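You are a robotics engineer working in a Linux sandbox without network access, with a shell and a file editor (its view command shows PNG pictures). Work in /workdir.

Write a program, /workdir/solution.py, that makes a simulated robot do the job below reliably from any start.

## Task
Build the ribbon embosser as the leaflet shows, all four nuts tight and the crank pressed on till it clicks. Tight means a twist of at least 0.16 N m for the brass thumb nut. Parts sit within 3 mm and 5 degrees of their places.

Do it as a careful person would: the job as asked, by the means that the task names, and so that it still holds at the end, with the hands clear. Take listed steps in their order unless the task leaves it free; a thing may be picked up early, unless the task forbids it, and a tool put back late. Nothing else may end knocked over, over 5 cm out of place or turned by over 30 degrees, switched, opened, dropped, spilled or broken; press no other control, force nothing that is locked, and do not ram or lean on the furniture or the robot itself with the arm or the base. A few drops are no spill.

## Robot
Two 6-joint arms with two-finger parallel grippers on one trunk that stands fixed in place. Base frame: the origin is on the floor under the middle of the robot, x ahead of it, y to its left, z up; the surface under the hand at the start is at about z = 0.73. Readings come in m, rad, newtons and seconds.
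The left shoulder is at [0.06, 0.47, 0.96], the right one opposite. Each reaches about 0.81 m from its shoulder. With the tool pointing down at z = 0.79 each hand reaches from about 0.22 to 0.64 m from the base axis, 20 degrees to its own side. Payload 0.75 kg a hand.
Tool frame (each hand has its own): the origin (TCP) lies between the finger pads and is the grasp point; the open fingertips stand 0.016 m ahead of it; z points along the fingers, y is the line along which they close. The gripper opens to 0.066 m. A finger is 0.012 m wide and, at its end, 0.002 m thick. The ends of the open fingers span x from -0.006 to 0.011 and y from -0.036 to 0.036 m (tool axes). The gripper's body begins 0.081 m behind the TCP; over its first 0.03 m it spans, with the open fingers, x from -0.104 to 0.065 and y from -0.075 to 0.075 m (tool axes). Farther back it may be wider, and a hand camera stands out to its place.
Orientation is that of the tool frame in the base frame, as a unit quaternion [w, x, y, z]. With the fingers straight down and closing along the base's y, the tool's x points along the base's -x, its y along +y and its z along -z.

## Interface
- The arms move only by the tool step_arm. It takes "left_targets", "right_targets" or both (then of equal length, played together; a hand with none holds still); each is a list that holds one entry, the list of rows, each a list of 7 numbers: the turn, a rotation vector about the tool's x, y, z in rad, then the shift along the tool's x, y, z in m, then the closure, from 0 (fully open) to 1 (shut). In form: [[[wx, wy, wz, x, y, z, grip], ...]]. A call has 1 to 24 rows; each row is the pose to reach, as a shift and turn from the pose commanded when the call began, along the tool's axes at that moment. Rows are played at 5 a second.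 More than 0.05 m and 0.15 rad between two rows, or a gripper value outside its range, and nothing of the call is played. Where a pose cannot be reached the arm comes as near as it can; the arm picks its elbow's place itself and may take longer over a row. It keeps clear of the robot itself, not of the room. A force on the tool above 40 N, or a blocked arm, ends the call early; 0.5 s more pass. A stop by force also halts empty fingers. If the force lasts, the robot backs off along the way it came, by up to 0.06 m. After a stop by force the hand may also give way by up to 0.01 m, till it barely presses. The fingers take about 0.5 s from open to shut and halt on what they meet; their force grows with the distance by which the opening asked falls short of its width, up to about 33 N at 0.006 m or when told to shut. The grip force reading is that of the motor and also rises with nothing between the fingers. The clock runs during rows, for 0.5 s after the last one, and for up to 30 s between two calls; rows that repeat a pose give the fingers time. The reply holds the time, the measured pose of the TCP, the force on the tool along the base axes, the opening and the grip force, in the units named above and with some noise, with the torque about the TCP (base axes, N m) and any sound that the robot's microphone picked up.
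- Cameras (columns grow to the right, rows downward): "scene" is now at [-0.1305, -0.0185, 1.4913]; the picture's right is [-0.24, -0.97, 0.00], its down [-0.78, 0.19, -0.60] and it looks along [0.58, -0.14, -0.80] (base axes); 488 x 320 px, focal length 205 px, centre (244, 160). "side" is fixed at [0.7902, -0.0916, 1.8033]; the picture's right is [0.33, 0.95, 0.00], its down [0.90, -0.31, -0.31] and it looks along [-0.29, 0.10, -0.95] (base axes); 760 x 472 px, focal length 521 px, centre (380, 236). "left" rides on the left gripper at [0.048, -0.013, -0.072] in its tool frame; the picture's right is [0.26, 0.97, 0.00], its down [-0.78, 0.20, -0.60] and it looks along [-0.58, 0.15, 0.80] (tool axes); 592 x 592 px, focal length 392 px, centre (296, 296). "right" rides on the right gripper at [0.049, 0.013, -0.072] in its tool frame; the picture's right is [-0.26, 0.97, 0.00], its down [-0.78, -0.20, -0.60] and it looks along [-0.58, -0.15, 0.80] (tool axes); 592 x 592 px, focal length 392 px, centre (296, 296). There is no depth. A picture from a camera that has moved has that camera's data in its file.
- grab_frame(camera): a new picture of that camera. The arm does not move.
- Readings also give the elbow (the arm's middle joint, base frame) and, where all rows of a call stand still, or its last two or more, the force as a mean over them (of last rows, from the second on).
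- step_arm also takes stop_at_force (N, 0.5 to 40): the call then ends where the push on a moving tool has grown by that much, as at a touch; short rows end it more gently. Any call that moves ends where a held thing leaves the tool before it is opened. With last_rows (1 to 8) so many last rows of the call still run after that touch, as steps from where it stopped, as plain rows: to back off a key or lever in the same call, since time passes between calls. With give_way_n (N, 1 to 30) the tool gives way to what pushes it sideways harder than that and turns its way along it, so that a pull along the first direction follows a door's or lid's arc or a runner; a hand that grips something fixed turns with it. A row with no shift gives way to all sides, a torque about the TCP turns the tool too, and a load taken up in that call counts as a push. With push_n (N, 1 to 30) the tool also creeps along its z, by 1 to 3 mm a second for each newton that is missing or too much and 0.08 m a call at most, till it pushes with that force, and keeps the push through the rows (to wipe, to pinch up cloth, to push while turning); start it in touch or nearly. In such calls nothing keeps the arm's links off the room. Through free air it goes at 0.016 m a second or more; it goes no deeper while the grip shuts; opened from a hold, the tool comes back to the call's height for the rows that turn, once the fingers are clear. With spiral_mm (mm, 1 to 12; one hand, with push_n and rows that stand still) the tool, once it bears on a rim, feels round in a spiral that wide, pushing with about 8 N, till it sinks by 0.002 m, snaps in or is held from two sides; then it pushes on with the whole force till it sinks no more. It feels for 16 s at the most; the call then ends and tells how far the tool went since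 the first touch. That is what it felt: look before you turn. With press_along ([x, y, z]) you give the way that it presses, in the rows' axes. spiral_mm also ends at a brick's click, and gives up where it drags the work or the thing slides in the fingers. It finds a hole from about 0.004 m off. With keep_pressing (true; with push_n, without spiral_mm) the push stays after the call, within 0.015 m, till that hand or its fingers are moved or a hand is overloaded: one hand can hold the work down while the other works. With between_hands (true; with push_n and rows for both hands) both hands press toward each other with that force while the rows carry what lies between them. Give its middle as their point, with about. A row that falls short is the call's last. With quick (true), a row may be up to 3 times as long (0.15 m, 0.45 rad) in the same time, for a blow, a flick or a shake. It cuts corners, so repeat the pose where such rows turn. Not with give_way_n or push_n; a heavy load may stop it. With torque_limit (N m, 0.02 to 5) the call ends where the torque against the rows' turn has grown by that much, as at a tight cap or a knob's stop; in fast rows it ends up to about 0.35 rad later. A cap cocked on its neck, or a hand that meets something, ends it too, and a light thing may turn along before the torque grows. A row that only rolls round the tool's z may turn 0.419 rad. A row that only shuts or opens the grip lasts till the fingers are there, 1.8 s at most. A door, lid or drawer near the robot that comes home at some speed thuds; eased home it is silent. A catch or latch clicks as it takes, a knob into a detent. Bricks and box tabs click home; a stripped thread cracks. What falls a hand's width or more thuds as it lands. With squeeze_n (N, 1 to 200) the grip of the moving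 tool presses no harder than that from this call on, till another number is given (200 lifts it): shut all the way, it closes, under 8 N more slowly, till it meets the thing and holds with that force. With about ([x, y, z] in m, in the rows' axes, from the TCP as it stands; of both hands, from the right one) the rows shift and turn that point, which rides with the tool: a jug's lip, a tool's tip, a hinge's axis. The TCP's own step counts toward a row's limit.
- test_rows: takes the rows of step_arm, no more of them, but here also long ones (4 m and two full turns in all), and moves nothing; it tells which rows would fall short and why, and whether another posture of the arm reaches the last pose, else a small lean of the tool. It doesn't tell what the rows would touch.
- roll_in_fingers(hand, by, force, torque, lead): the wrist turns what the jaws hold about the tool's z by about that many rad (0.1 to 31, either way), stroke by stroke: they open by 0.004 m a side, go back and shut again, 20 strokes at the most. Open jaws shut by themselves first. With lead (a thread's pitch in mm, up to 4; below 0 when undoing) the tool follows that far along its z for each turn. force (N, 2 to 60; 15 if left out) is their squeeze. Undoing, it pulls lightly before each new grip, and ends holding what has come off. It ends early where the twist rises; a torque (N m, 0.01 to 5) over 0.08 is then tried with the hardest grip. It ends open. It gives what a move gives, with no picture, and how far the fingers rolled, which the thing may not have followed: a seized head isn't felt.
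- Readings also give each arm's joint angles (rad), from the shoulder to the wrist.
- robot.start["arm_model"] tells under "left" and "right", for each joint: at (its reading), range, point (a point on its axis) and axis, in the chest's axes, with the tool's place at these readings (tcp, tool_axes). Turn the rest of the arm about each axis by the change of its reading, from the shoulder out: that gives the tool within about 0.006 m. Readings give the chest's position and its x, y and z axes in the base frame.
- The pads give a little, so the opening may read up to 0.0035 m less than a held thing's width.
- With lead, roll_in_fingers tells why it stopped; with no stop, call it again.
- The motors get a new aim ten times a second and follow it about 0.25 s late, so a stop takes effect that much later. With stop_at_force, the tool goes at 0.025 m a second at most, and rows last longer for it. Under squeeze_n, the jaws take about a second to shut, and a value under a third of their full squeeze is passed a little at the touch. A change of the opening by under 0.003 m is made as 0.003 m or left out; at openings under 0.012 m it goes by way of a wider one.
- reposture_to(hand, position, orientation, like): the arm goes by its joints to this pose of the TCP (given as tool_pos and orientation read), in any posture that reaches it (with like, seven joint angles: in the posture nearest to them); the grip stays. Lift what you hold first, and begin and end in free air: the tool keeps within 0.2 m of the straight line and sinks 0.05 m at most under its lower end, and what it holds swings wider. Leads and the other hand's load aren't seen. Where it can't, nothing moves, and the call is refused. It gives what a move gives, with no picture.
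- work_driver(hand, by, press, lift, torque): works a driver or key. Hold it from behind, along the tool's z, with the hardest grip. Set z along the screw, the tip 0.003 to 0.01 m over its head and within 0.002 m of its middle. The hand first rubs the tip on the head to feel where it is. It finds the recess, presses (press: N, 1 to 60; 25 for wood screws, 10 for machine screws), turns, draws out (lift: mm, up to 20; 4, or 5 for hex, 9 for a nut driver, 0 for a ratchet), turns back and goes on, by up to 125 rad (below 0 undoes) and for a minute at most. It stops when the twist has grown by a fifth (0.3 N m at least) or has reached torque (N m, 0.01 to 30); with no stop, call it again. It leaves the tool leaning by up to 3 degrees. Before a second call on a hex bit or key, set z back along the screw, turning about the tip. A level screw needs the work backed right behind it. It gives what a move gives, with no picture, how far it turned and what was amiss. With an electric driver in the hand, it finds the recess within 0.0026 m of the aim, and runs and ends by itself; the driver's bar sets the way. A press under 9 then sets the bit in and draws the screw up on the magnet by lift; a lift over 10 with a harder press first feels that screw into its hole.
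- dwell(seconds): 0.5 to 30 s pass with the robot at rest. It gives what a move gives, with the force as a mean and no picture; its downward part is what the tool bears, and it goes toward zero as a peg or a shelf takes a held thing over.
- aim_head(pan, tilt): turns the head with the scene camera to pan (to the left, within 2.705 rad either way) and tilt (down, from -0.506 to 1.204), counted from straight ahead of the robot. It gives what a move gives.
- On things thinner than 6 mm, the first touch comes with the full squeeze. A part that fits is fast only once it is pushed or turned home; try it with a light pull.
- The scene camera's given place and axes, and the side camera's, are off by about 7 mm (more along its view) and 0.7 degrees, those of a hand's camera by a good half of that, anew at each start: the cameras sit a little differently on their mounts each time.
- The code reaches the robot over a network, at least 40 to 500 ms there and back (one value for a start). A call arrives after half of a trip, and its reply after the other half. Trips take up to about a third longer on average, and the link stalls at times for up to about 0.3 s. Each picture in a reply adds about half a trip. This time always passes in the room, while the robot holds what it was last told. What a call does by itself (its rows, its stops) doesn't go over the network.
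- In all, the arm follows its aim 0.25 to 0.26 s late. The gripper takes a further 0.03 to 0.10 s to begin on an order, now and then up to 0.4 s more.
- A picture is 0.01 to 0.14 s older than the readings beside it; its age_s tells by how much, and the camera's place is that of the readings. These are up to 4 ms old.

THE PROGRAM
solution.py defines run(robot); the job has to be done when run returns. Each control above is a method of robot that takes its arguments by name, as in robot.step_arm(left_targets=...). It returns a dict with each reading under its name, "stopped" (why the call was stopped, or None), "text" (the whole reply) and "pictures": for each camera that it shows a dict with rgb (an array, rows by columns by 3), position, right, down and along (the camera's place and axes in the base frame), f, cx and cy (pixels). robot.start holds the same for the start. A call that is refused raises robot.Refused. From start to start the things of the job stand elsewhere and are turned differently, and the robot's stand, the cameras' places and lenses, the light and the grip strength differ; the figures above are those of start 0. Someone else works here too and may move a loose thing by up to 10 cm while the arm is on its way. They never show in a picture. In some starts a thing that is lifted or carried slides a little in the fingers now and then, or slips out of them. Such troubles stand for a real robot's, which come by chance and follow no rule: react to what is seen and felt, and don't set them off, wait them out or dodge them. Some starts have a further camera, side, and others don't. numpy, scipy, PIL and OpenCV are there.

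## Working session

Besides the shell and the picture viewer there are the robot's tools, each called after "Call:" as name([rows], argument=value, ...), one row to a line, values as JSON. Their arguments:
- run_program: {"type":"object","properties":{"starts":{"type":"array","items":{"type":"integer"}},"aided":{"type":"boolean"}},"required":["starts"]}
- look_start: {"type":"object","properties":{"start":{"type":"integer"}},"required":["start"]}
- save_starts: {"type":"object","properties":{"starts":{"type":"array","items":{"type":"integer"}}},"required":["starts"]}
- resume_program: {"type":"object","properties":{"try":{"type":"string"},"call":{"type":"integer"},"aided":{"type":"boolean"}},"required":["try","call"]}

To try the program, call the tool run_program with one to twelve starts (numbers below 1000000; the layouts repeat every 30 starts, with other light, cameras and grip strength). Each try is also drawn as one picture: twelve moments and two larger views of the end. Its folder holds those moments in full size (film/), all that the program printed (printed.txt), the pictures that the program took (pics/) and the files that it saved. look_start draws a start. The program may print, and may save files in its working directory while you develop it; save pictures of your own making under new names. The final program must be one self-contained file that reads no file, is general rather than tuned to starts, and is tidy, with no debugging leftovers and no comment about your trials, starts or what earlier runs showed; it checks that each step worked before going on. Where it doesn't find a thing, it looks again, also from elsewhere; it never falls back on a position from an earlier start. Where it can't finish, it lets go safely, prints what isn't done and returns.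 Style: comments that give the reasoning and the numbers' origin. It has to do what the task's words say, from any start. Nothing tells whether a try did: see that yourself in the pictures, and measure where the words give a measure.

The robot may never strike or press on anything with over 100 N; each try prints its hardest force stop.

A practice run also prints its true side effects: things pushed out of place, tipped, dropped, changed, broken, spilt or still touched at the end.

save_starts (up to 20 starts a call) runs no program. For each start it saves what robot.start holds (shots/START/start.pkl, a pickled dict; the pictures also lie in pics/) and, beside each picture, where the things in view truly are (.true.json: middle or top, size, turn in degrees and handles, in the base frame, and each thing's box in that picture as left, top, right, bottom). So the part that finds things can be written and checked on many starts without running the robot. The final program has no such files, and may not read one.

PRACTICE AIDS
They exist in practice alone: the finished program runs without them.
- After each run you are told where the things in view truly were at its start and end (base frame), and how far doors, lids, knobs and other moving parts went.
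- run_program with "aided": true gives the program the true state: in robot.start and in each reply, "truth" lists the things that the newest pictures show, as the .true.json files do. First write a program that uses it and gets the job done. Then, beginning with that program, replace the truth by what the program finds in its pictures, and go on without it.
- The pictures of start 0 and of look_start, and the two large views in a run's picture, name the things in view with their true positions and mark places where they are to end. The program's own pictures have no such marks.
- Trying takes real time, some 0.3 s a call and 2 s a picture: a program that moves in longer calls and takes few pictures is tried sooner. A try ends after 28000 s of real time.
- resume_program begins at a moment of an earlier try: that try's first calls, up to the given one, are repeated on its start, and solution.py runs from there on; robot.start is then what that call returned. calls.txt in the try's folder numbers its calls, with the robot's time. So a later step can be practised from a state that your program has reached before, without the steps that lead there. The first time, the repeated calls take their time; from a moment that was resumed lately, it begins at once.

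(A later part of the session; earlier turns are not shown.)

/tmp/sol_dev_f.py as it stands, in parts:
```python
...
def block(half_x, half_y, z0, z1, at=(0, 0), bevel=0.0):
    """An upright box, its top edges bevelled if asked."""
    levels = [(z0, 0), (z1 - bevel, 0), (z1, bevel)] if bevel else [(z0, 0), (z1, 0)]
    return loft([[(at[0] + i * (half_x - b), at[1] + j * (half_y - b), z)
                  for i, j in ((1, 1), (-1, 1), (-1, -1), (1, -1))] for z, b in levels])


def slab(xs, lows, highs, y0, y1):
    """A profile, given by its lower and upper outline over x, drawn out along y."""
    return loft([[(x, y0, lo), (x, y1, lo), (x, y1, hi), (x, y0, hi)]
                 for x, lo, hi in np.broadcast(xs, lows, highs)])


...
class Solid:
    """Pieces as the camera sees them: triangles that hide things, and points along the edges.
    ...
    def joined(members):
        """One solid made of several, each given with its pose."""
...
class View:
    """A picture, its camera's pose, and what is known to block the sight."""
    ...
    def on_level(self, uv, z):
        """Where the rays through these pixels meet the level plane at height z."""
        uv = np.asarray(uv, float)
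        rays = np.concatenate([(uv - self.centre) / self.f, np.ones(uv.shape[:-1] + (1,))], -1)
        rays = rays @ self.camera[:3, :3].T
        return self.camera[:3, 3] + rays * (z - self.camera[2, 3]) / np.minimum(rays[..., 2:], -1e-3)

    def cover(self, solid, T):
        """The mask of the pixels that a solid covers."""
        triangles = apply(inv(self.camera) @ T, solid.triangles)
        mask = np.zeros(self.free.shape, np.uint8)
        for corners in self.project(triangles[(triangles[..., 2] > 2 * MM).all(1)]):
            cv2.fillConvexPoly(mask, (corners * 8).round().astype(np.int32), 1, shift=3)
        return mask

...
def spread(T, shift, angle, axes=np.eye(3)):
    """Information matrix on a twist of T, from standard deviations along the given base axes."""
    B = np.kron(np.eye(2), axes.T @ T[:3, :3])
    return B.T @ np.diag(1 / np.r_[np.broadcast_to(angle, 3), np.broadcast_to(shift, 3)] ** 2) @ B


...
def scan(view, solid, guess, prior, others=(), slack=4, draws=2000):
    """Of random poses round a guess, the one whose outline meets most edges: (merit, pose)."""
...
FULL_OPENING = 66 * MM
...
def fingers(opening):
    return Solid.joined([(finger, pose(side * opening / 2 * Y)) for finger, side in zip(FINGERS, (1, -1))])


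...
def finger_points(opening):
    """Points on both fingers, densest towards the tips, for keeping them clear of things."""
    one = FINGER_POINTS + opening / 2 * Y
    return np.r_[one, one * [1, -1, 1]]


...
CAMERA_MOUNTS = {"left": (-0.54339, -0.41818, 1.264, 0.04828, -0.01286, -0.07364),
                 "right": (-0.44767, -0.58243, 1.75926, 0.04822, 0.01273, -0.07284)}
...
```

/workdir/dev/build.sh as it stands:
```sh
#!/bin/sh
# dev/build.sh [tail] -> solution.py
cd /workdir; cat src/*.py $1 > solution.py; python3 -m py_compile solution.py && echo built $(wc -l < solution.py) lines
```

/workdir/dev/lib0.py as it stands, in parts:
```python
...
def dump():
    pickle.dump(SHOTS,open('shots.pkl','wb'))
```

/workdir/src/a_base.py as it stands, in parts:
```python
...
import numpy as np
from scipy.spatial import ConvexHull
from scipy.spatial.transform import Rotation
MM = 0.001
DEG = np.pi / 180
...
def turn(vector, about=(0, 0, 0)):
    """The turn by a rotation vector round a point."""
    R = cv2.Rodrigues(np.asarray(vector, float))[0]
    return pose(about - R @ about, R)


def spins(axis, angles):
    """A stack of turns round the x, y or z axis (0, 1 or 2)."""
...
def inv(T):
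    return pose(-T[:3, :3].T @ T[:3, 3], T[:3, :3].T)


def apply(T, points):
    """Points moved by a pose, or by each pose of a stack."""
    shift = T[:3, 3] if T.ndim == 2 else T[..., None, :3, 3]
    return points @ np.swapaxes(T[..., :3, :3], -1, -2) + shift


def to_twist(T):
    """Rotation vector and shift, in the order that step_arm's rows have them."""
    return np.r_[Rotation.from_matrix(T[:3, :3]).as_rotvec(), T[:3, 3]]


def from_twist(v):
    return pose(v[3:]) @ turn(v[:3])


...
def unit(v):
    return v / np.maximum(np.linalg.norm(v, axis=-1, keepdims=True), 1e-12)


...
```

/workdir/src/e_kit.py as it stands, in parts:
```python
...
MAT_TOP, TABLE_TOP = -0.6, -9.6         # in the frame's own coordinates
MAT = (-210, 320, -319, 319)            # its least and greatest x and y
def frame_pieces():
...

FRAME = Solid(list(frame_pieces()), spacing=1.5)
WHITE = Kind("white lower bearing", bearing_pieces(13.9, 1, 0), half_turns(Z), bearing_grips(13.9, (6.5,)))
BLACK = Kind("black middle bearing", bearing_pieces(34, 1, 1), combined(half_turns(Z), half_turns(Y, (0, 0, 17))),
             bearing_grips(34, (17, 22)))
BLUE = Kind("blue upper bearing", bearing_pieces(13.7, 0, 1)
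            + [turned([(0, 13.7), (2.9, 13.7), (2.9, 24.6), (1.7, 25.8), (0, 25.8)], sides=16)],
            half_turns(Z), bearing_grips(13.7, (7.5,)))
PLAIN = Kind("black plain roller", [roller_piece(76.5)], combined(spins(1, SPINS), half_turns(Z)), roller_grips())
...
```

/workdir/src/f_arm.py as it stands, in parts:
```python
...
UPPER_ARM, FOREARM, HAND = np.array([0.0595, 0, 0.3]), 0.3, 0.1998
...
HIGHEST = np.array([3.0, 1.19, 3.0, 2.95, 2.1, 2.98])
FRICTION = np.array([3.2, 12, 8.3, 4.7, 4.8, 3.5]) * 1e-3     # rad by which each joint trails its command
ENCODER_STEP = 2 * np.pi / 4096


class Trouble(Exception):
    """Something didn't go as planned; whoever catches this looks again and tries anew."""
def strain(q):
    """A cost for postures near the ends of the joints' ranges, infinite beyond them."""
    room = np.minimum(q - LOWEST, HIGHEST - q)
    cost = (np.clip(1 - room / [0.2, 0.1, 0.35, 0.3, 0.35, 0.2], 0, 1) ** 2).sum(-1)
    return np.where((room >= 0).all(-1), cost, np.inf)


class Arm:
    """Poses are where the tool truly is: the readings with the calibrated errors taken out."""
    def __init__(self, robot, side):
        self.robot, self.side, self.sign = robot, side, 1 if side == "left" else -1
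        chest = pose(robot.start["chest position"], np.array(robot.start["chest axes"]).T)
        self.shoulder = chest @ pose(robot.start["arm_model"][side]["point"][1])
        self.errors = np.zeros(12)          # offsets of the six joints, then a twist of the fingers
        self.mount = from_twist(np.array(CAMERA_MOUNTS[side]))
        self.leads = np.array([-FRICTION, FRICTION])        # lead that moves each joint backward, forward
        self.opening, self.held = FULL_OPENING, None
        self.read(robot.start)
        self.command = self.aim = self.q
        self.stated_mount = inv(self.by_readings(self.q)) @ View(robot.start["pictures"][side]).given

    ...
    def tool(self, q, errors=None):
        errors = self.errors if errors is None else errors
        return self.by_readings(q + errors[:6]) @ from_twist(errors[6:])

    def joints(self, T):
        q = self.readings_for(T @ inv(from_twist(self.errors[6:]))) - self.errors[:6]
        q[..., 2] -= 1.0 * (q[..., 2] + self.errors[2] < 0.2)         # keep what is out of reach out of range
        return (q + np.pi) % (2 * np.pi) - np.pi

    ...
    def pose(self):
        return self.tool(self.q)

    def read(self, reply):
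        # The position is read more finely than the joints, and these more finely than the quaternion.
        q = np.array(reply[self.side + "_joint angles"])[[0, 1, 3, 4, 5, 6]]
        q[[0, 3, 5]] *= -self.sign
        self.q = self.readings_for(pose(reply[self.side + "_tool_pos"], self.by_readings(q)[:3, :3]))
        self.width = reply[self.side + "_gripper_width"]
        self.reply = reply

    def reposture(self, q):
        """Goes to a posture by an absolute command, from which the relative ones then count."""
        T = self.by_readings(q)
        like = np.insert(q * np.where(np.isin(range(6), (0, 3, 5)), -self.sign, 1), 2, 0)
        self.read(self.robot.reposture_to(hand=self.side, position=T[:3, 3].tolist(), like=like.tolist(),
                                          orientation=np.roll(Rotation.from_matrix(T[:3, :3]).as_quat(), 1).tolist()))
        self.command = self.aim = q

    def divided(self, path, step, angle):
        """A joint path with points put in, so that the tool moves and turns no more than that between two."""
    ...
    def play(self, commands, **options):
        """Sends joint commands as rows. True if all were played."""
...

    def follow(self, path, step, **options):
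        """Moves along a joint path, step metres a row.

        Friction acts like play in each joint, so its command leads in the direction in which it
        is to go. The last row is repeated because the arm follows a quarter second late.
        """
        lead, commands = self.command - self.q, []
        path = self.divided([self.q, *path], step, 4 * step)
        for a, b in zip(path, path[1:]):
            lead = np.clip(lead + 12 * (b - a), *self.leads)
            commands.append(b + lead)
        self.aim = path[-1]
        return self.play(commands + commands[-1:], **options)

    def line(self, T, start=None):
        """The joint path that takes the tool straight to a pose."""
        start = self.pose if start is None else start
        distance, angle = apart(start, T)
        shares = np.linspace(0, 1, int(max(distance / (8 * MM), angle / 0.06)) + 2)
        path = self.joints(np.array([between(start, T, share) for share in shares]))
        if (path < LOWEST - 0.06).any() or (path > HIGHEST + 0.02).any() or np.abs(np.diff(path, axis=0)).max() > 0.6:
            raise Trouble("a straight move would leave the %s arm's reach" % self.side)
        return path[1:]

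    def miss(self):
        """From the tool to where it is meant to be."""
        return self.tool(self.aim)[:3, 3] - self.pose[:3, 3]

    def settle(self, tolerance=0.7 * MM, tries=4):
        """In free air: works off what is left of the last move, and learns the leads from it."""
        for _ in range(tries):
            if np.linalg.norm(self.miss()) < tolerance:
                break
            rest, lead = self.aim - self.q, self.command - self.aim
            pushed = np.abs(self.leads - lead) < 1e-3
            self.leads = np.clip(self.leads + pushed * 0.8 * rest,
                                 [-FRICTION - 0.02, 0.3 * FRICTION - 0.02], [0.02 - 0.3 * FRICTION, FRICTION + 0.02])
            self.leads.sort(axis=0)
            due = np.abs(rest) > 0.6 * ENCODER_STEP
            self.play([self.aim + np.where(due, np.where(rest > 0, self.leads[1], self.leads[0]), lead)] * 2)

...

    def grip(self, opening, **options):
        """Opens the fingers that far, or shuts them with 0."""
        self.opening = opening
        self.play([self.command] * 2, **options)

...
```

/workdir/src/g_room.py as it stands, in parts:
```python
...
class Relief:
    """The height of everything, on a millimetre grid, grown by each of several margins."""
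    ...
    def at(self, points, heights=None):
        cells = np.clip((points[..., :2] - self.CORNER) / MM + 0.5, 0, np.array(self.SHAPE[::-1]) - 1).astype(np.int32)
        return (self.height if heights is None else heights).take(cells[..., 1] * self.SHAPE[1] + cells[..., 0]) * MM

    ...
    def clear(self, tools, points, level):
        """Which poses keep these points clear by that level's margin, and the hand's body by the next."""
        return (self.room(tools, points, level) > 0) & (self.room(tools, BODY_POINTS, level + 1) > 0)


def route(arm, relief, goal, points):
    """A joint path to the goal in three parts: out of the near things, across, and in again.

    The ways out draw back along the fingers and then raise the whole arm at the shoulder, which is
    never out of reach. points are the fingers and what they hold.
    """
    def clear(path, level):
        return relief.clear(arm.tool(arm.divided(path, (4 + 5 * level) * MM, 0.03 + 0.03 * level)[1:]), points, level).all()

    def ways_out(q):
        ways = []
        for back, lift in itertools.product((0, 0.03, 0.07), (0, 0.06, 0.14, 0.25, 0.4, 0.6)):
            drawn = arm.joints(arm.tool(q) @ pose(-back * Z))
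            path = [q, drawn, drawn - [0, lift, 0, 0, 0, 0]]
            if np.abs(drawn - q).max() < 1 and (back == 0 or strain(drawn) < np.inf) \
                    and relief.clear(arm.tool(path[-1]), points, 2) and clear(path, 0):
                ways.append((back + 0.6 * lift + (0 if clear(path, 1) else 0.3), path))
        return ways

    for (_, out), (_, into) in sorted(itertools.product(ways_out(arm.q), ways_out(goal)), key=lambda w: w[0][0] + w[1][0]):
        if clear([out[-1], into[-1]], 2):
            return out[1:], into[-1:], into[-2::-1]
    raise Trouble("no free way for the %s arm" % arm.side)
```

View /tmp/a.png

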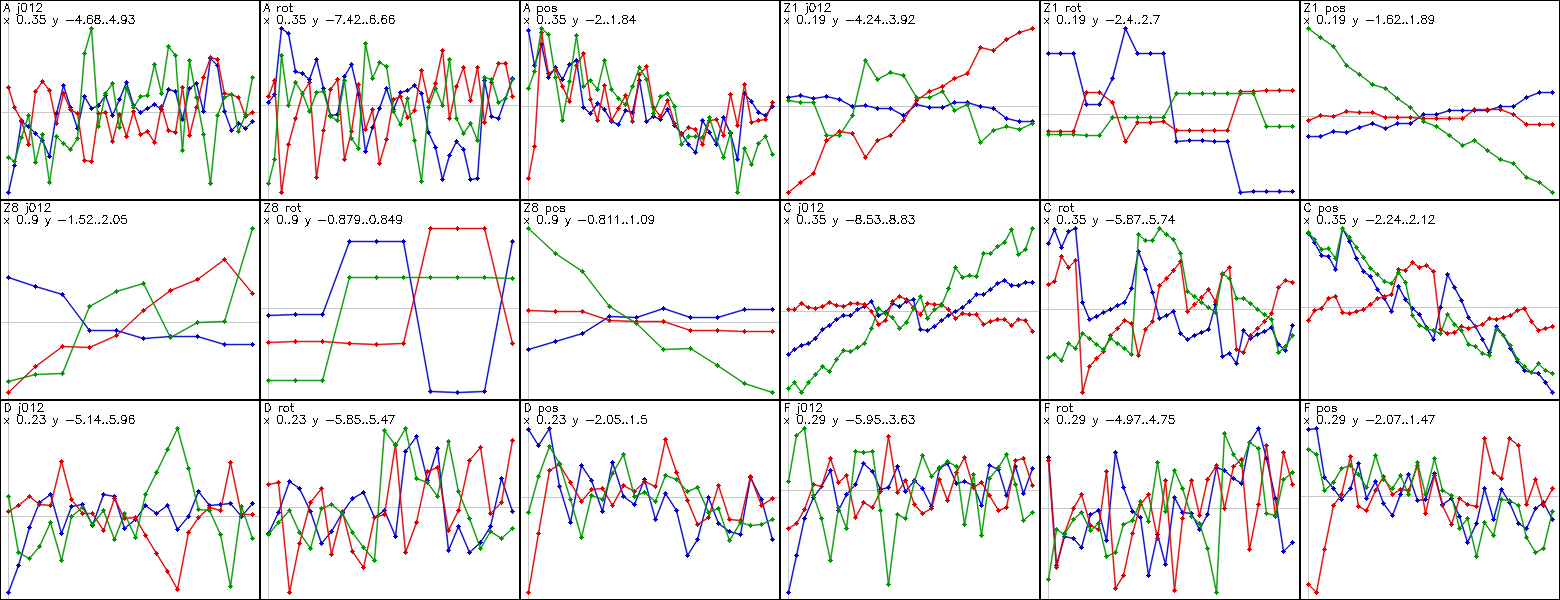

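```bash
cd /workdir; python3 - <<'E'
s=open('src/f_arm.py').read()
s=s.replace('''FRICTION = np.array([3.2, 12, 8.3, 4.7, 4.8, 3.5]) * 1e-3     # rad by which each joint trails its command
ENCODER_STEP = 2 * np.pi / 4096
''','''FAST, SLOW, GENTLE = 35 * MM, 10 * MM, 3 * MM                   # a row's length, at five rows a second
''')
s=s.replace('''        self.leads = np.array([-FRICTION, FRICTION])        # lead that moves each joint backward, forward
''','''        self.trim = np.zeros((2, 6))        # what has been learnt about sag and friction, see lead
        self.push = np.zeros(6)             # where each command stands in its joint's play, -1 to 1
''')
a=s.index('    def follow(self');b=s.index('    def line(self')
s=s[:a]+'''    def lead(self, q):
        """What a command must add to a joint angle against sag, and against friction while it grows.

        Both were measured by moving the joints to and fro; the shoulder's grow with the reach.
        """
        reach = 0.306 * np.sin(q[1] + 0.196) + FOREARM * np.sin(q[1] + q[2])
        sag = [0, -37 * reach, -8.5 * np.sin(q[1] + q[2]), 6.5 * np.sin(q[3]) * np.sin(q[4]), 0, 0]
        return np.array([sag, [3.0, 4 + 24 * reach, 7.5, 3.0, 3.5, 3.0]]) * 1e-3 + self.trim

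    def follow(self, *legs, free=True, **options):
        """Moves along joint paths, each given with the length of its rows.

        Friction acts like play in each joint, so the command leads in the direction of travel.
        What is still missing at the end of a move in free air goes to improve the lead.
        """
        commands, last = [], self.q
        for path, step in legs:
            for q in self.divided([last, *path], step, 4 * step)[1:]:
                self.push = np.clip(self.push + (q - last) / 0.002, -1, 1)
                sag, friction = self.lead(q)
                commands.append(q + sag + self.push * friction)
                last = q
        self.aim = last
        done = self.play(commands + commands[-1:] * (len(commands) > 2), **options)
        if done and free:
            rest = np.clip(self.aim - self.q, -0.012, 0.012)
            limits = np.array([[6, 30, 25, 8, 12, 6], [1.5, 6, 4, 1.5, 2, 1.5]]) * 1e-3
            self.trim = np.clip(self.trim + [0.55 * rest, 0.15 * self.push * rest], -limits, limits)
        return done

'''+s[b:]
a=s.index('    def settle(self');b=s.index('    def grip(self')
s=s[:a]+'''    def nudge(self, shift, axis):
        """A small move across an axis, left mostly to the waist and the wrist.

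        These have little friction, whereas reversing the shoulder or the elbow is good for a
        millimetre or two of error. Each millimetre tilts the hand by no more than 0.3 degrees.
        """
        slopes = (self.tool(self.q + 1e-4 * np.eye(6))[:, :3, 3] - self.pose[:3, 3]).T / 1e-4
        weights = np.eye(3) - 0.8 * np.outer(axis, axis)
        dq = np.linalg.lstsq(np.r_[weights @ slopes, np.diag([0.08, 1.0, 0.5, 0.04, 0.04, 1.0])],
                             np.r_[weights @ shift, np.zeros(6)], rcond=None)[0]
        self.follow(([self.q + dq], SLOW))

'''+s[b:]
open('src/f_arm.py','w').write(s)
s=open('src/g_room.py').read()
s=s.replace('"""A joint path to the goal in three parts:','"""Three legs that lead to the goal:')
s=s.replace("return out[1:], into[-1:], into[-2::-1]","return (out[1:], 2 * SLOW), (into[-1:], FAST), (into[-2::-1], 1.5 * SLOW)")
open('src/g_room.py','w').write(s)
s=open('src/a_base.py').read().replace('from scipy.spatial import ConvexHull','from scipy.optimize import least_squares\nfrom scipy.spatial import ConvexHull');open('src/a_base.py','w').write(s)
s=open('src/e_kit.py').read()
s=s.replace('''FRAME = Solid(list(frame_pieces()), spacing=1.5)
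''','''FRAME = Solid(list(frame_pieces()), spacing=1.5)
# What stands round the frame: the mat, the four cleats, and the leaflet that leans back by 32 degrees.
SURROUNDINGS = Solid([block((MAT[1] - MAT[0]) / 2, MAT[3], TABLE_TOP, MAT_TOP, ((MAT[0] + MAT[1]) / 2, 0)),
                      *(block(4.7, 25, MAT_TOP, 6, (i * 71.4, 0)) for i in (-1, 1)),
                      *(block(25, 4.7, MAT_TOP, 6, (0, j * 85.8)) for j in (-1, 1)),
                      slab(np.linspace(153, 320, 31), MAT_TOP, np.linspace(5, 272, 31), -208, 208)], spacing=20)
''')
open('src/e_kit.py','w').write(s)
E
cat > src/h_bench.py <<'E'


# ---------------------------------------------------------------- the bench: what is known, and looking

DOWN = pose(axes=np.diag([-1.0, 1.0, -1.0]))       # fingers straight down, the hand camera looking ahead
TABLE_HEIGHT = 0.73                                # from the task's description; the pictures refine it


class Thing:
    def __init__(self, kind, T):
        self.kind, self.pose, self.seat = kind, T, None

    @property
    def middle(self):
        return apply(self.pose, self.kind.middle)


class Bench:
    def __init__(self, robot):
        self.robot = robot
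        self.arms = [Arm(robot, side) for side in ("left", "right")]
        self.frame = None
        self.things = []
        self.sightings = []         # of the frame: (arm, joints, its pose in the camera, weights)

    # ------------------------------------------------------------ moving about

    def placed(self, without=()):
        """The solids of the parts that aren't in a hand, with their poses."""
        return [(t.kind.solid, t.pose if t.seat is None else self.frame @ t.seat) for t in self.things
                if t not in without and not any(arm.held and arm.held[0] is t for arm in self.arms)]

    def relief(self, without=()):
        floor = apply(self.frame, TABLE_TOP * MM * Z)[2]
        return Relief(floor, [(FRAME, self.frame), (SURROUNDINGS, self.frame)] + self.placed(without))

    @staticmethod
    def sweep(arm):
        """Points on the fingers, as they are and as they are told to be, and on what they hold."""
        if arm.held:
            thing, in_hand = arm.held
            return np.r_[finger_points(arm.width), apply(in_hand, thing.kind.points)]
        return np.r_[finger_points(arm.width), finger_points(arm.opening)]

    @staticmethod
    def parking(arm):
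        """High on its own side, where the other arm never comes."""
        return arm.joints(pose([0.31, 0.46 * arm.sign, 1.03]) @ DOWN)

    def park(self, arm):
        if np.abs(arm.q - self.parking(arm)).max() > 0.1:
            self.travel(arm, self.parking(arm), alone=False)

    def travel(self, arm, q, alone=True):
        if alone:
            self.park(self.arms[arm is self.arms[0]])
        if not arm.follow(*route(arm, self.relief(), q, self.sweep(arm))):
            raise Trouble("the %s arm was stopped on its way" % arm.side)

    def viewpoint(self, arm, target, distance, elevation, heading=0.0):
        """A free posture from which the hand camera sees a point, about as asked: (cost, joints).

        heading is the direction of view, counted from that in which the shoulder sees the point.
        """
        toward = target - arm.shoulder[:3, 3]
        bearing = np.arctan2(toward[1], toward[0])
        swivel, lean, roll, farther = np.array(list(itertools.product(
            np.arange(-3, 4) * 20 * DEG, np.arange(-1, 5) * 15 * DEG, np.arange(-5, 6) * 30 * DEG, (1, 1.25, 1.6)))).T
        tools = spins(2, bearing + swivel) @ spins(1, -lean) @ DOWN @ spins(2, roll)
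        cameras = tools @ arm.mount
        sight = cameras[:, :3, :3] @ unit(np.array([0, -0.2, 1]))       # just above the fingertips
        eyes = target - sight * (distance * farther)[:, None]
        tools[:, :3, 3] = eyes - cameras[:, :3, 3]
        q = arm.joints(tools)
        askew = np.angle(np.exp(1j * (np.arctan2(sight[:, 1], sight[:, 0]) - bearing - heading)))
        cost = (strain(q) + np.abs(np.arcsin(-sight[:, 2]) - elevation) / (20 * DEG) + 3 * (farther - 1)
                + np.abs(askew) * np.cos(elevation) / (20 * DEG) + 0.1 * np.abs(q - arm.q).sum(1))
        relief, points = self.relief(), self.sweep(arm)
        for k in np.argsort(cost)[:min(300, np.isfinite(cost).sum())]:
            ray = np.linspace(target - 0.04 * sight[k], eyes[k], 80)
            if relief.clear(tools[k], points, 2) and (ray[:, 2] > relief.at(ray)).all():
                return cost[k], q[k]
        return np.inf, None

    def look_at(self, arm, target, distance, elevation, heading=0.0):
        arm.opening = FULL_OPENING
        q = self.viewpoint(arm, target, distance, elevation, heading)[1]
        if q is None:
            raise Trouble("the %s hand has no place to look from" % arm.side)
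        self.travel(arm, q)
        return arm.look()

    # ------------------------------------------------------------ the frame, and calibration

    def spot_frame(self):
        """Sets the frame roughly: it is the largest teal patch within reach that the head sees."""
        for pan, tilt in ((0, 0.9), (0.4, 0.9), (-0.4, 0.9), (0, 0.6)):
            self.robot.aim_head(pan=pan, tilt=tilt)
            view = View(self.robot.grab_frame(camera="scene")["pictures"]["scene"])
            r, g, b = np.moveaxis(cv2.blur(view.rgb, (3, 3)) + 5, 2, 0)
            teal = (np.minimum(g, b) > 1.35 * r) & (np.abs(np.log(b / g)) < 0.22)
            _, _, stats, centres = cv2.connectedComponentsWithStats(teal.astype(np.uint8))
            places = view.on_level(centres, TABLE_HEIGHT + 0.04)
            areas = stats[:, 4] * (np.linalg.norm(places - view.camera[:3, 3], axis=1) / view.f) ** 2
            areas[0] = 0
            areas[(np.abs(places[:, :2] - [0.5, 0]) > [0.25, 0.45]).any(1)] = 0
            if areas.max() > 0.008:         # half of its base plate
                self.frame = pose([*places[areas.argmax(), :2], TABLE_HEIGHT - TABLE_TOP * MM])
                return
        raise Trouble("the frame is nowhere to be seen")

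    def mount_camera(self, arm):
        """Finds where the camera sits on the hand, from the fingers at three openings."""
        prior = spread(np.eye(4), np.array([3, 3, 5.5]) * MM, 0.5 * DEG)
        usual, error, good = inv(from_twist(np.array(CAMERA_MOUNTS[arm.side]))), np.eye(4), 0
        for opening in (FULL_OPENING, 40 * MM, 14 * MM, FULL_OPENING, 50 * MM, 28 * MM):
            arm.grip(opening)
            view = arm.look()
            view.camera, view.free = np.eye(4), np.ones_like(view.free)
            solid = Solid.joined([(fingers(arm.width), usual)])
            fit = find(view, solid, error, prior, slack=6)
            if fit.score < 0.55:            # far off: try again from where that has led
                fit = find(view, solid, fit.pose, prior, slack=6)
            if fit.score > 0.55:
                error, prior, good = fit.pose, fit.information / (1 if good else 20), good + 1
                arm.mount = inv(error @ usual)
            if good == 3:
                return
        raise Trouble("the %s hand's camera doesn't make out the fingers" % arm.side)

    def sight_frame(self, arm, view, shift=2.5 * MM, angle=0.6 * DEG, guesses=None):
        """The frame's pose as this picture has it, or None if it isn't made out."""
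        built = [(t.kind.solid, t.seat) for t in self.things if t.seat is not None]
        solid = Solid.joined([(FRAME, np.eye(4))] + built)
        others = [(arm.held[0].kind.solid, arm.pose @ arm.held[1])] if arm.held else []
        guesses = [self.frame] if guesses is None else guesses
        prior = spread(self.frame, shift, angle)
        if len(guesses) > 1:
            guesses = sorted(guesses, key=lambda T: -scan(view, solid, T, prior, slack=8, draws=4000)[0])[:3]
        fit = max((find(view, solid, T, prior, others) for T in guesses), key=lambda fit: fit.score)
        if fit.score < 0.42 or fit.count < 120:
            return None
        # Beside the fit's own error, encoder steps and play put the hand 0.5 mm and 0.12 degrees off.
        hand = inv(fit.pose) @ arm.pose
        carry = np.block([[hand[:3, :3], np.zeros((3, 3))], [np.cross(hand[:3, 3], hand[:3, :3].T).T, hand[:3, :3]]])
        noise = 4 * np.linalg.inv(fit.information) + (carry * np.repeat([0.12 * DEG, 0.5 * MM], 3) ** 2) @ carry.T
        self.sightings.append((arm, view.q, inv(view.camera) @ fit.pose, np.linalg.inv(np.linalg.cholesky(noise))))
        return fit.pose

    def calibrate(self):
        """Fits the arms' errors and the frame's pose to all sightings of the frame.

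        The sizes expected of the errors: up to a degree in each joint, but several in the wrist's
        roll; the frame stands level on the mat.
        """
        level = pose([*self.frame[:2, 3], TABLE_HEIGHT - TABLE_TOP * MM])
        sizes = np.r_[np.tile(np.r_[np.array([0.7, 0.7, 0.7, 1, 1, 5, 0.3, 0.3, 0.3]) * DEG, [0.6 * MM] * 3], 2),
                      0.1 * DEG, 0.1 * DEG, 1.0, 0.05, 0.05, 2 * MM]

        def residuals(x):
            parts, errors = [x], x * sizes
            for k, arm in enumerate(self.arms):
                own = [s[1:] for s in self.sightings if s[0] is arm]
                if own:
                    q, seen, weights = (np.array(column) for column in zip(*own))
                    off = inv(level @ from_twist(errors[24:])) @ arm.tool(q, errors[12 * k:12 * k + 12]) @ arm.mount @ seen
                    twists = np.c_[Rotation.from_matrix(off[:, :3, :3]).as_rotvec(), off[:, :3, 3]]
                    parts.append((weights @ twists[..., None]).ravel())
            return np.concatenate(parts)

        start = np.r_[self.arms[0].errors, self.arms[1].errors, to_twist(inv(level) @ self.frame)] / sizes
        errors = least_squares(residuals, start, loss="soft_l1", f_scale=2.5, ftol=1e-4).x * sizes
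        self.arms[0].errors, self.arms[1].errors = errors[:12], errors[12:24]
        self.frame = level @ from_twist(errors[24:])

    def get_bearings(self, arm):
        """Calibrates one arm on the frame.

        The first looks are taken with the fingers about upright: then the large error in the
        wrist's roll only turns and shifts the frame on the table, which a search can cover.
        """
        seen = 0
        for distance, elevation, heading in ((0.36, 63, 0), (0.3, 63, 25), (0.3, 45, -30), (0.2, 35, 30), (0.27, 80, 0),
                                             (0.36, 50, 15), (0.3, 55, -15), (0.25, 45, 0)):
            view = self.look_at(arm, apply(self.frame, 0.08 * Z), distance, elevation * DEG, heading * DEG)
            if seen:
                found = self.sight_frame(arm, view, (8 if seen < 3 else 3) * MM, (1.5 if seen < 3 else 0.8) * DEG)
            else:
                self.mount_camera(arm)
                arm.grip(FULL_OPENING)
                found = self.sight_frame(arm, arm.look(), np.array([20, 20, 4]) * MM, np.array([0.7, 0.7, 2]) * DEG,
                                         self.frame @ spins(2, np.arange(-90, 90, 5) * DEG))
            if found is not None:
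                seen += 1
                self.calibrate()
            if seen == 5:
                return
        raise Trouble("the %s hand's camera doesn't make out the frame" % arm.side)

    def get_ready(self):
        for arm in self.arms:
            arm.reposture(self.parking(arm))
        self.spot_frame()
        for arm in self.arms:
            self.get_bearings(arm)
E
cat > dev/hooks.py <<'E'

# ---- development hooks
import pickle,time,sys
np.set_printoptions(precision=2,suppress=True,linewidth=200)
_LOG=open('log.txt','w');_B=[None]
def log(*a): print('%d'%CALLS[0],*a,file=_LOG,flush=True)
CALLS=[0]
class Counting:
    def __init__(s,r): s.r=r;s.start=r.start;s.Refused=r.Refused;s.last=r.start;s.truth=r.start.get('truth')
    def __getattr__(s,n):
        f=getattr(s.r,n)
        def g(**k):
            r=f(**k);CALLS[0]+=1
            if 'clock' in r and 'left_tool_pos' in r: s.last=r
            if r.get('truth'): s.truth=r['truth']
            t=r.get('text','')
            extra=[l for l in t.split('\n') if l and not l.startswith(('clock','left_','right_','chest','head','picture'))]
            if (extra or r.get('stopped')) and n!='grab_frame': log('  TEXT',n,r.get('stopped'),extra)
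            return r
        return g
def snapshot(b):
    K={id(v):k for k,v in globals().items() if isinstance(v,Kind)}
    return dict(frame=b.frame,things=[dict(t.__dict__,kind=K[id(t.kind)]) for t in b.things],
        arms=[{k:(v if k!='held' or v is None else (b.things.index(v[0]),v[1])) for k,v in a.__dict__.items() if k not in('robot','reply')} for a in b.arms],
        sightings=[(b.arms.index(s[0]),)+s[1:] for s in b.sightings],extra={k:v for k,v in b.__dict__.items() if k not in('frame','things','arms','sightings','robot')})
def restore(b,d):
    b.frame=d['frame'];b.things=[];b.__dict__.update(d['extra'])
    for t in d['things']:
        n=Thing(None,None);n.__dict__.update(t,kind=globals()[t['kind']]);b.things.append(n)
    for a,s in zip(b.arms,d['arms']):
        a.__dict__.update(s)
        if a.held: a.held=(b.things[a.held[0]],a.held[1])
    b.sightings=[(b.arms[s[0]],)+s[1:] for s in d['sightings']]
_look=Arm.look
def look(s):
    v=_look(s);b=_B[0]
    pickle.dump(dict(call=CALLS[0],side=s.side,camera=v.camera,given=v.given,q=v.q,width=s.width,tool=s.pose,truth=s.robot.truth,state=snapshot(b)),open('view%04d.pkl'%CALLS[0],'wb'))
    return v
Arm.look=look
_find=find
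def find(view,solid,guess,prior,*a,**k):
    f=_find(view,solid,guess,prior,*a,**k);e=f.pose@inv(guess)
    log('  find %s score %.2f n %d shift %s turn %s'%(sys._getframe(1).f_code.co_name,f.score,f.count,(f.pose[:3,3]-guess[:3,3])*1e3,to_twist(e)[:3]/DEG));return f
E
cat > dev/tail_a.py <<'E'

def run(robot):
    b=_B[0]=Bench(Counting(robot));t0=time.process_time()
    b.get_ready()
    log('frame',to_twist(b.frame)*[57.3,57.3,57.3,1e3,1e3,1e3],'cpu',time.process_time()-t0)
    for a in b.arms: log(a.errors*np.r_[[57.3]*9,[1e3]*3])
    for a,P in zip(b.arms,([(-120,110),(-110,300),(50,290)],[(-120,-110),(-110,-320),(70,-290)])):
        for p in P:
            v=b.look_at(a,apply(b.frame,np.r_[p,0]*MM),0.27,70*DEG);log('SURVEY');b.sight_frame(a,v)
    b.calibrate()
    log('frame',to_twist(b.frame)*[57.3,57.3,57.3,1e3,1e3,1e3],'cpu',time.process_time()-t0)
    for a in b.arms: log(a.errors*np.r_[[57.3]*9,[1e3]*3])
    rng=np.random.default_rng(0)
    for a in b.arms:
        n=0
        while n<4:
            T=b.frame@pose([rng.uniform(-.1,0),a.sign*rng.uniform(.06,.2),0.2])@turn(-rng.uniform(0.2,0.8)*Y)@DOWN
            if not strain(a.joints(T))<1 or not strain(a.joints(pose(-0.03*Z)@T))<1: continue
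            n+=1;b.travel(a,a.joints(T));E=[a.miss()]
            for d in (10,15,18): a.follow((a.line(pose(-d*MM*Z)@T),GENTLE*1.5));E.append(a.miss())
            G=a.tool(a.aim)[:3,3]
            for i in range(2): a.nudge(G-a.pose[:3,3],Z);E.append(G-a.pose[:3,3])
            a.follow((a.line(pose(G-6*MM*Z,a.pose[:3,:3])),GENTLE),free=False);E.append(a.miss())
            log('SERVO',*[e*1e3 for e in E])
E
sed -i 's|cat src/\*.py $1|cat src/*.py "$@"|' dev/build.sh; dev/build.sh dev/hooks.py dev/tail_a.py
```

```text
built 1155 lines
```

Call:
run_program(starts=[0,22,27])

```text
start 0: the program ran to its end; ended at 172 s after 113 calls; force stops 0; side effects: none; picture: runs/013_start0/film.png
truly, at the start (base frame, m): white lower bearing middle [0.371, 0.243, 0.746], turned -80.0 degrees; black middle bearing middle [0.404, 0.342, 0.742], turned 154.0 degrees; blue upper bearing middle [0.454, 0.139, 0.752], turned -11.0 degrees; red buffer spring middle [0.377, 0.113, 0.749], turned -141.0 degrees; bridge bar middle [0.529, -0.128, 0.744], turned 164.0 degrees; feed table middle [0.607, -0.377, 0.755], turned 92.0 degrees; white lower bearing middle [0.508, 0.213, 0.746], turned -84.0 degrees; black middle bearing middle [0.454, 0.306, 0.756], turned -100.0 degrees; blue upper bearing middle [0.511, 0.336, 0.747], turned -110.0 degrees; red buffer spring middle [0.358, -0.195, 0.749], turned -10.0 degrees; bridge bar middle [0.536, -0.323, 0.744], turned 8.0 degrees; feed table middle [0.677, -0.366, 0.748], turned 159.0 degrees; black plain roller middle [0.551, 0.212, 0.756], turned 0.0 degrees; brass pattern roller middle [0.636, 0.201, 0.756], turned 0.0 degrees; brass thumb nut middle [0.389, 0.008, 0.745], turned -83.0 degrees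; brass thumb nut middle [0.398, -0.268, 0.745], turned 88.0 degrees
truly, at the end (base frame, m): white lower bearing middle [0.371, 0.243, 0.746], turned -80.0 degrees; black middle bearing middle [0.404, 0.342, 0.742], turned 154.0 degrees; blue upper bearing middle [0.454, 0.139, 0.752], turned -11.0 degrees; red buffer spring middle [0.377, 0.113, 0.749], turned -141.0 degrees; bridge bar middle [0.529, -0.128, 0.744], turned 164.0 degrees; feed table middle [0.607, -0.377, 0.755], turned 92.0 degrees; white lower bearing middle [0.508, 0.213, 0.746], turned -84.0 degrees; black middle bearing middle [0.454, 0.306, 0.756], turned -100.0 degrees; blue upper bearing middle [0.511, 0.336, 0.747], turned -110.0 degrees; red buffer spring middle [0.358, -0.195, 0.749], turned -10.0 degrees; bridge bar middle [0.536, -0.323, 0.744], turned 8.0 degrees; feed table middle [0.677, -0.366, 0.748], turned 159.0 degrees; black plain roller middle [0.551, 0.212, 0.756], turned 0.0 degrees; brass pattern roller middle [0.636, 0.201, 0.756], turned 0.0 degrees; brass thumb nut middle [0.389, 0.008, 0.745], turned -83.0 degrees; brass thumb nut middle [0.398, -0.268, 0.745], turned 88.0 degrees

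start 22: the program ran to its end; ended at 210 s after 115 calls; force stops 0; side effects: none; picture: runs/013_start22/film.png
truly, at the start (base frame, m): white lower bearing middle [0.391, 0.38, 0.743], turned -123.0 degrees; black middle bearing middle [0.456, 0.083, 0.756], turned -33.0 degrees; blue upper bearing middle [0.495, 0.356, 0.752], turned -94.0 degrees; red buffer spring middle [0.509, 0.29, 0.749], turned -79.0 degrees; bridge bar middle [0.369, 0.084, 0.744], turned -11.0 degrees; feed table middle [0.647, -0.105, 0.764], turned -90.0 degrees; white lower bearing middle [0.702, 0.329, 0.746], turned 83.0 degrees; black middle bearing middle [0.359, 0.303, 0.756], turned 180.0 degrees; blue upper bearing middle [0.35, 0.23, 0.752], turned -16.0 degrees; red buffer spring middle [0.406, 0.314, 0.749], turned -91.0 degrees; bridge bar middle [0.397, 0.156, 0.744], turned 83.0 degrees; feed table middle [0.716, -0.254, 0.764], turned -72.0 degrees; black plain roller middle [0.551, 0.262, 0.756], turned 0.0 degrees; brass pattern roller middle [0.636, 0.251, 0.756], turned 0.0 degrees; brass thumb nut middle [0.461, -0.122, 0.745], turned -126.0 degrees; brass thumb nut middle [0.371, -0.259, 0.745], turned -61.0 degrees
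truly, at the end (base frame, m): white lower bearing middle [0.391, 0.38, 0.743], turned -123.0 degrees; black middle bearing middle [0.456, 0.083, 0.756], turned -33.0 degrees; blue upper bearing middle [0.495, 0.356, 0.752], turned -94.0 degrees; red buffer spring middle [0.509, 0.29, 0.749], turned -79.0 degrees; bridge bar middle [0.369, 0.084, 0.744], turned -11.0 degrees; feed table middle [0.647, -0.105, 0.764], turned -90.0 degrees; white lower bearing middle [0.702, 0.329, 0.746], turned 83.0 degrees; black middle bearing middle [0.359, 0.303, 0.756], turned 180.0 degrees; blue upper bearing middle [0.35, 0.23, 0.752], turned -16.0 degrees; red buffer spring middle [0.406, 0.314, 0.749], turned -91.0 degrees; bridge bar middle [0.397, 0.156, 0.744], turned 83.0 degrees; feed table middle [0.716, -0.254, 0.764], turned -72.0 degrees; black plain roller middle [0.551, 0.262, 0.756], turned 0.0 degrees; brass pattern roller middle [0.636, 0.251, 0.756], turned 0.0 degrees; brass thumb nut middle [0.461, -0.122, 0.745], turned -126.0 degrees; brass thumb nut middle [0.371, -0.259, 0.745], turned -61.0 degrees

start 27: the program ran to its end; ended at 169 s after 114 calls; force stops 0; side effects: none; picture: runs/013_start27/film.png
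truly, at the start (base frame, m): white lower bearing middle [0.578, 0.168, 0.746], turned 66.0 degrees; black middle bearing middle [0.35, 0.087, 0.756], turned 110.0 degrees; blue upper bearing middle [0.44, -0.319, 0.752], turned -73.0 degrees; red buffer spring middle [0.504, 0.055, 0.749], turned 40.0 degrees; bridge bar middle [0.461, -0.071, 0.744], turned 4.0 degrees; feed table middle [0.672, -0.529, 0.748], turned -178.0 degrees; white lower bearing middle [0.497, 0.143, 0.746], turned -122.0 degrees; black middle bearing middle [0.389, -0.127, 0.756], turned 103.0 degrees; blue upper bearing middle [0.442, 0.122, 0.752], turned -139.0 degrees; red buffer spring middle [0.493, -0.439, 0.749], turned 8.0 degrees; bridge bar middle [0.383, -0.024, 0.744], turned -45.0 degrees; feed table middle [0.657, -0.383, 0.764], turned 7.0 degrees; black plain roller middle [0.551, 0.062, 0.756], turned 0.0 degrees; brass pattern roller middle [0.636, 0.051, 0.756], turned 0.0 degrees; brass thumb nut middle [0.353, -0.273, 0.745], turned -176.0 degrees; brass thumb nut middle [0.352, -0.378, 0.745], turned 169.0 degrees
truly, at the end (base frame, m): white lower bearing middle [0.578, 0.168, 0.746], turned 66.0 degrees; black middle bearing middle [0.35, 0.087, 0.756], turned 110.0 degrees; blue upper bearing middle [0.44, -0.319, 0.752], turned -73.0 degrees; red buffer spring middle [0.504, 0.055, 0.749], turned 40.0 degrees; bridge bar middle [0.461, -0.071, 0.744], turned 4.0 degrees; feed table middle [0.672, -0.529, 0.748], turned -178.0 degrees; white lower bearing middle [0.497, 0.143, 0.746], turned -122.0 degrees; black middle bearing middle [0.389, -0.127, 0.756], turned 103.0 degrees; blue upper bearing middle [0.442, 0.122, 0.752], turned -139.0 degrees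; red buffer spring middle [0.493, -0.439, 0.749], turned 8.0 degrees; bridge bar middle [0.383, -0.024, 0.744], turned -45.0 degrees; feed table middle [0.657, -0.383, 0.764], turned 7.0 degrees; black plain roller middle [0.551, 0.062, 0.756], turned 0.0 degrees; brass pattern roller middle [0.636, 0.051, 0.756], turned 0.0 degrees; brass thumb nut middle [0.353, -0.273, 0.745], turned -176.0 degrees; brass thumb nut middle [0.352, -0.378, 0.745], turned 169.0 degrees
```

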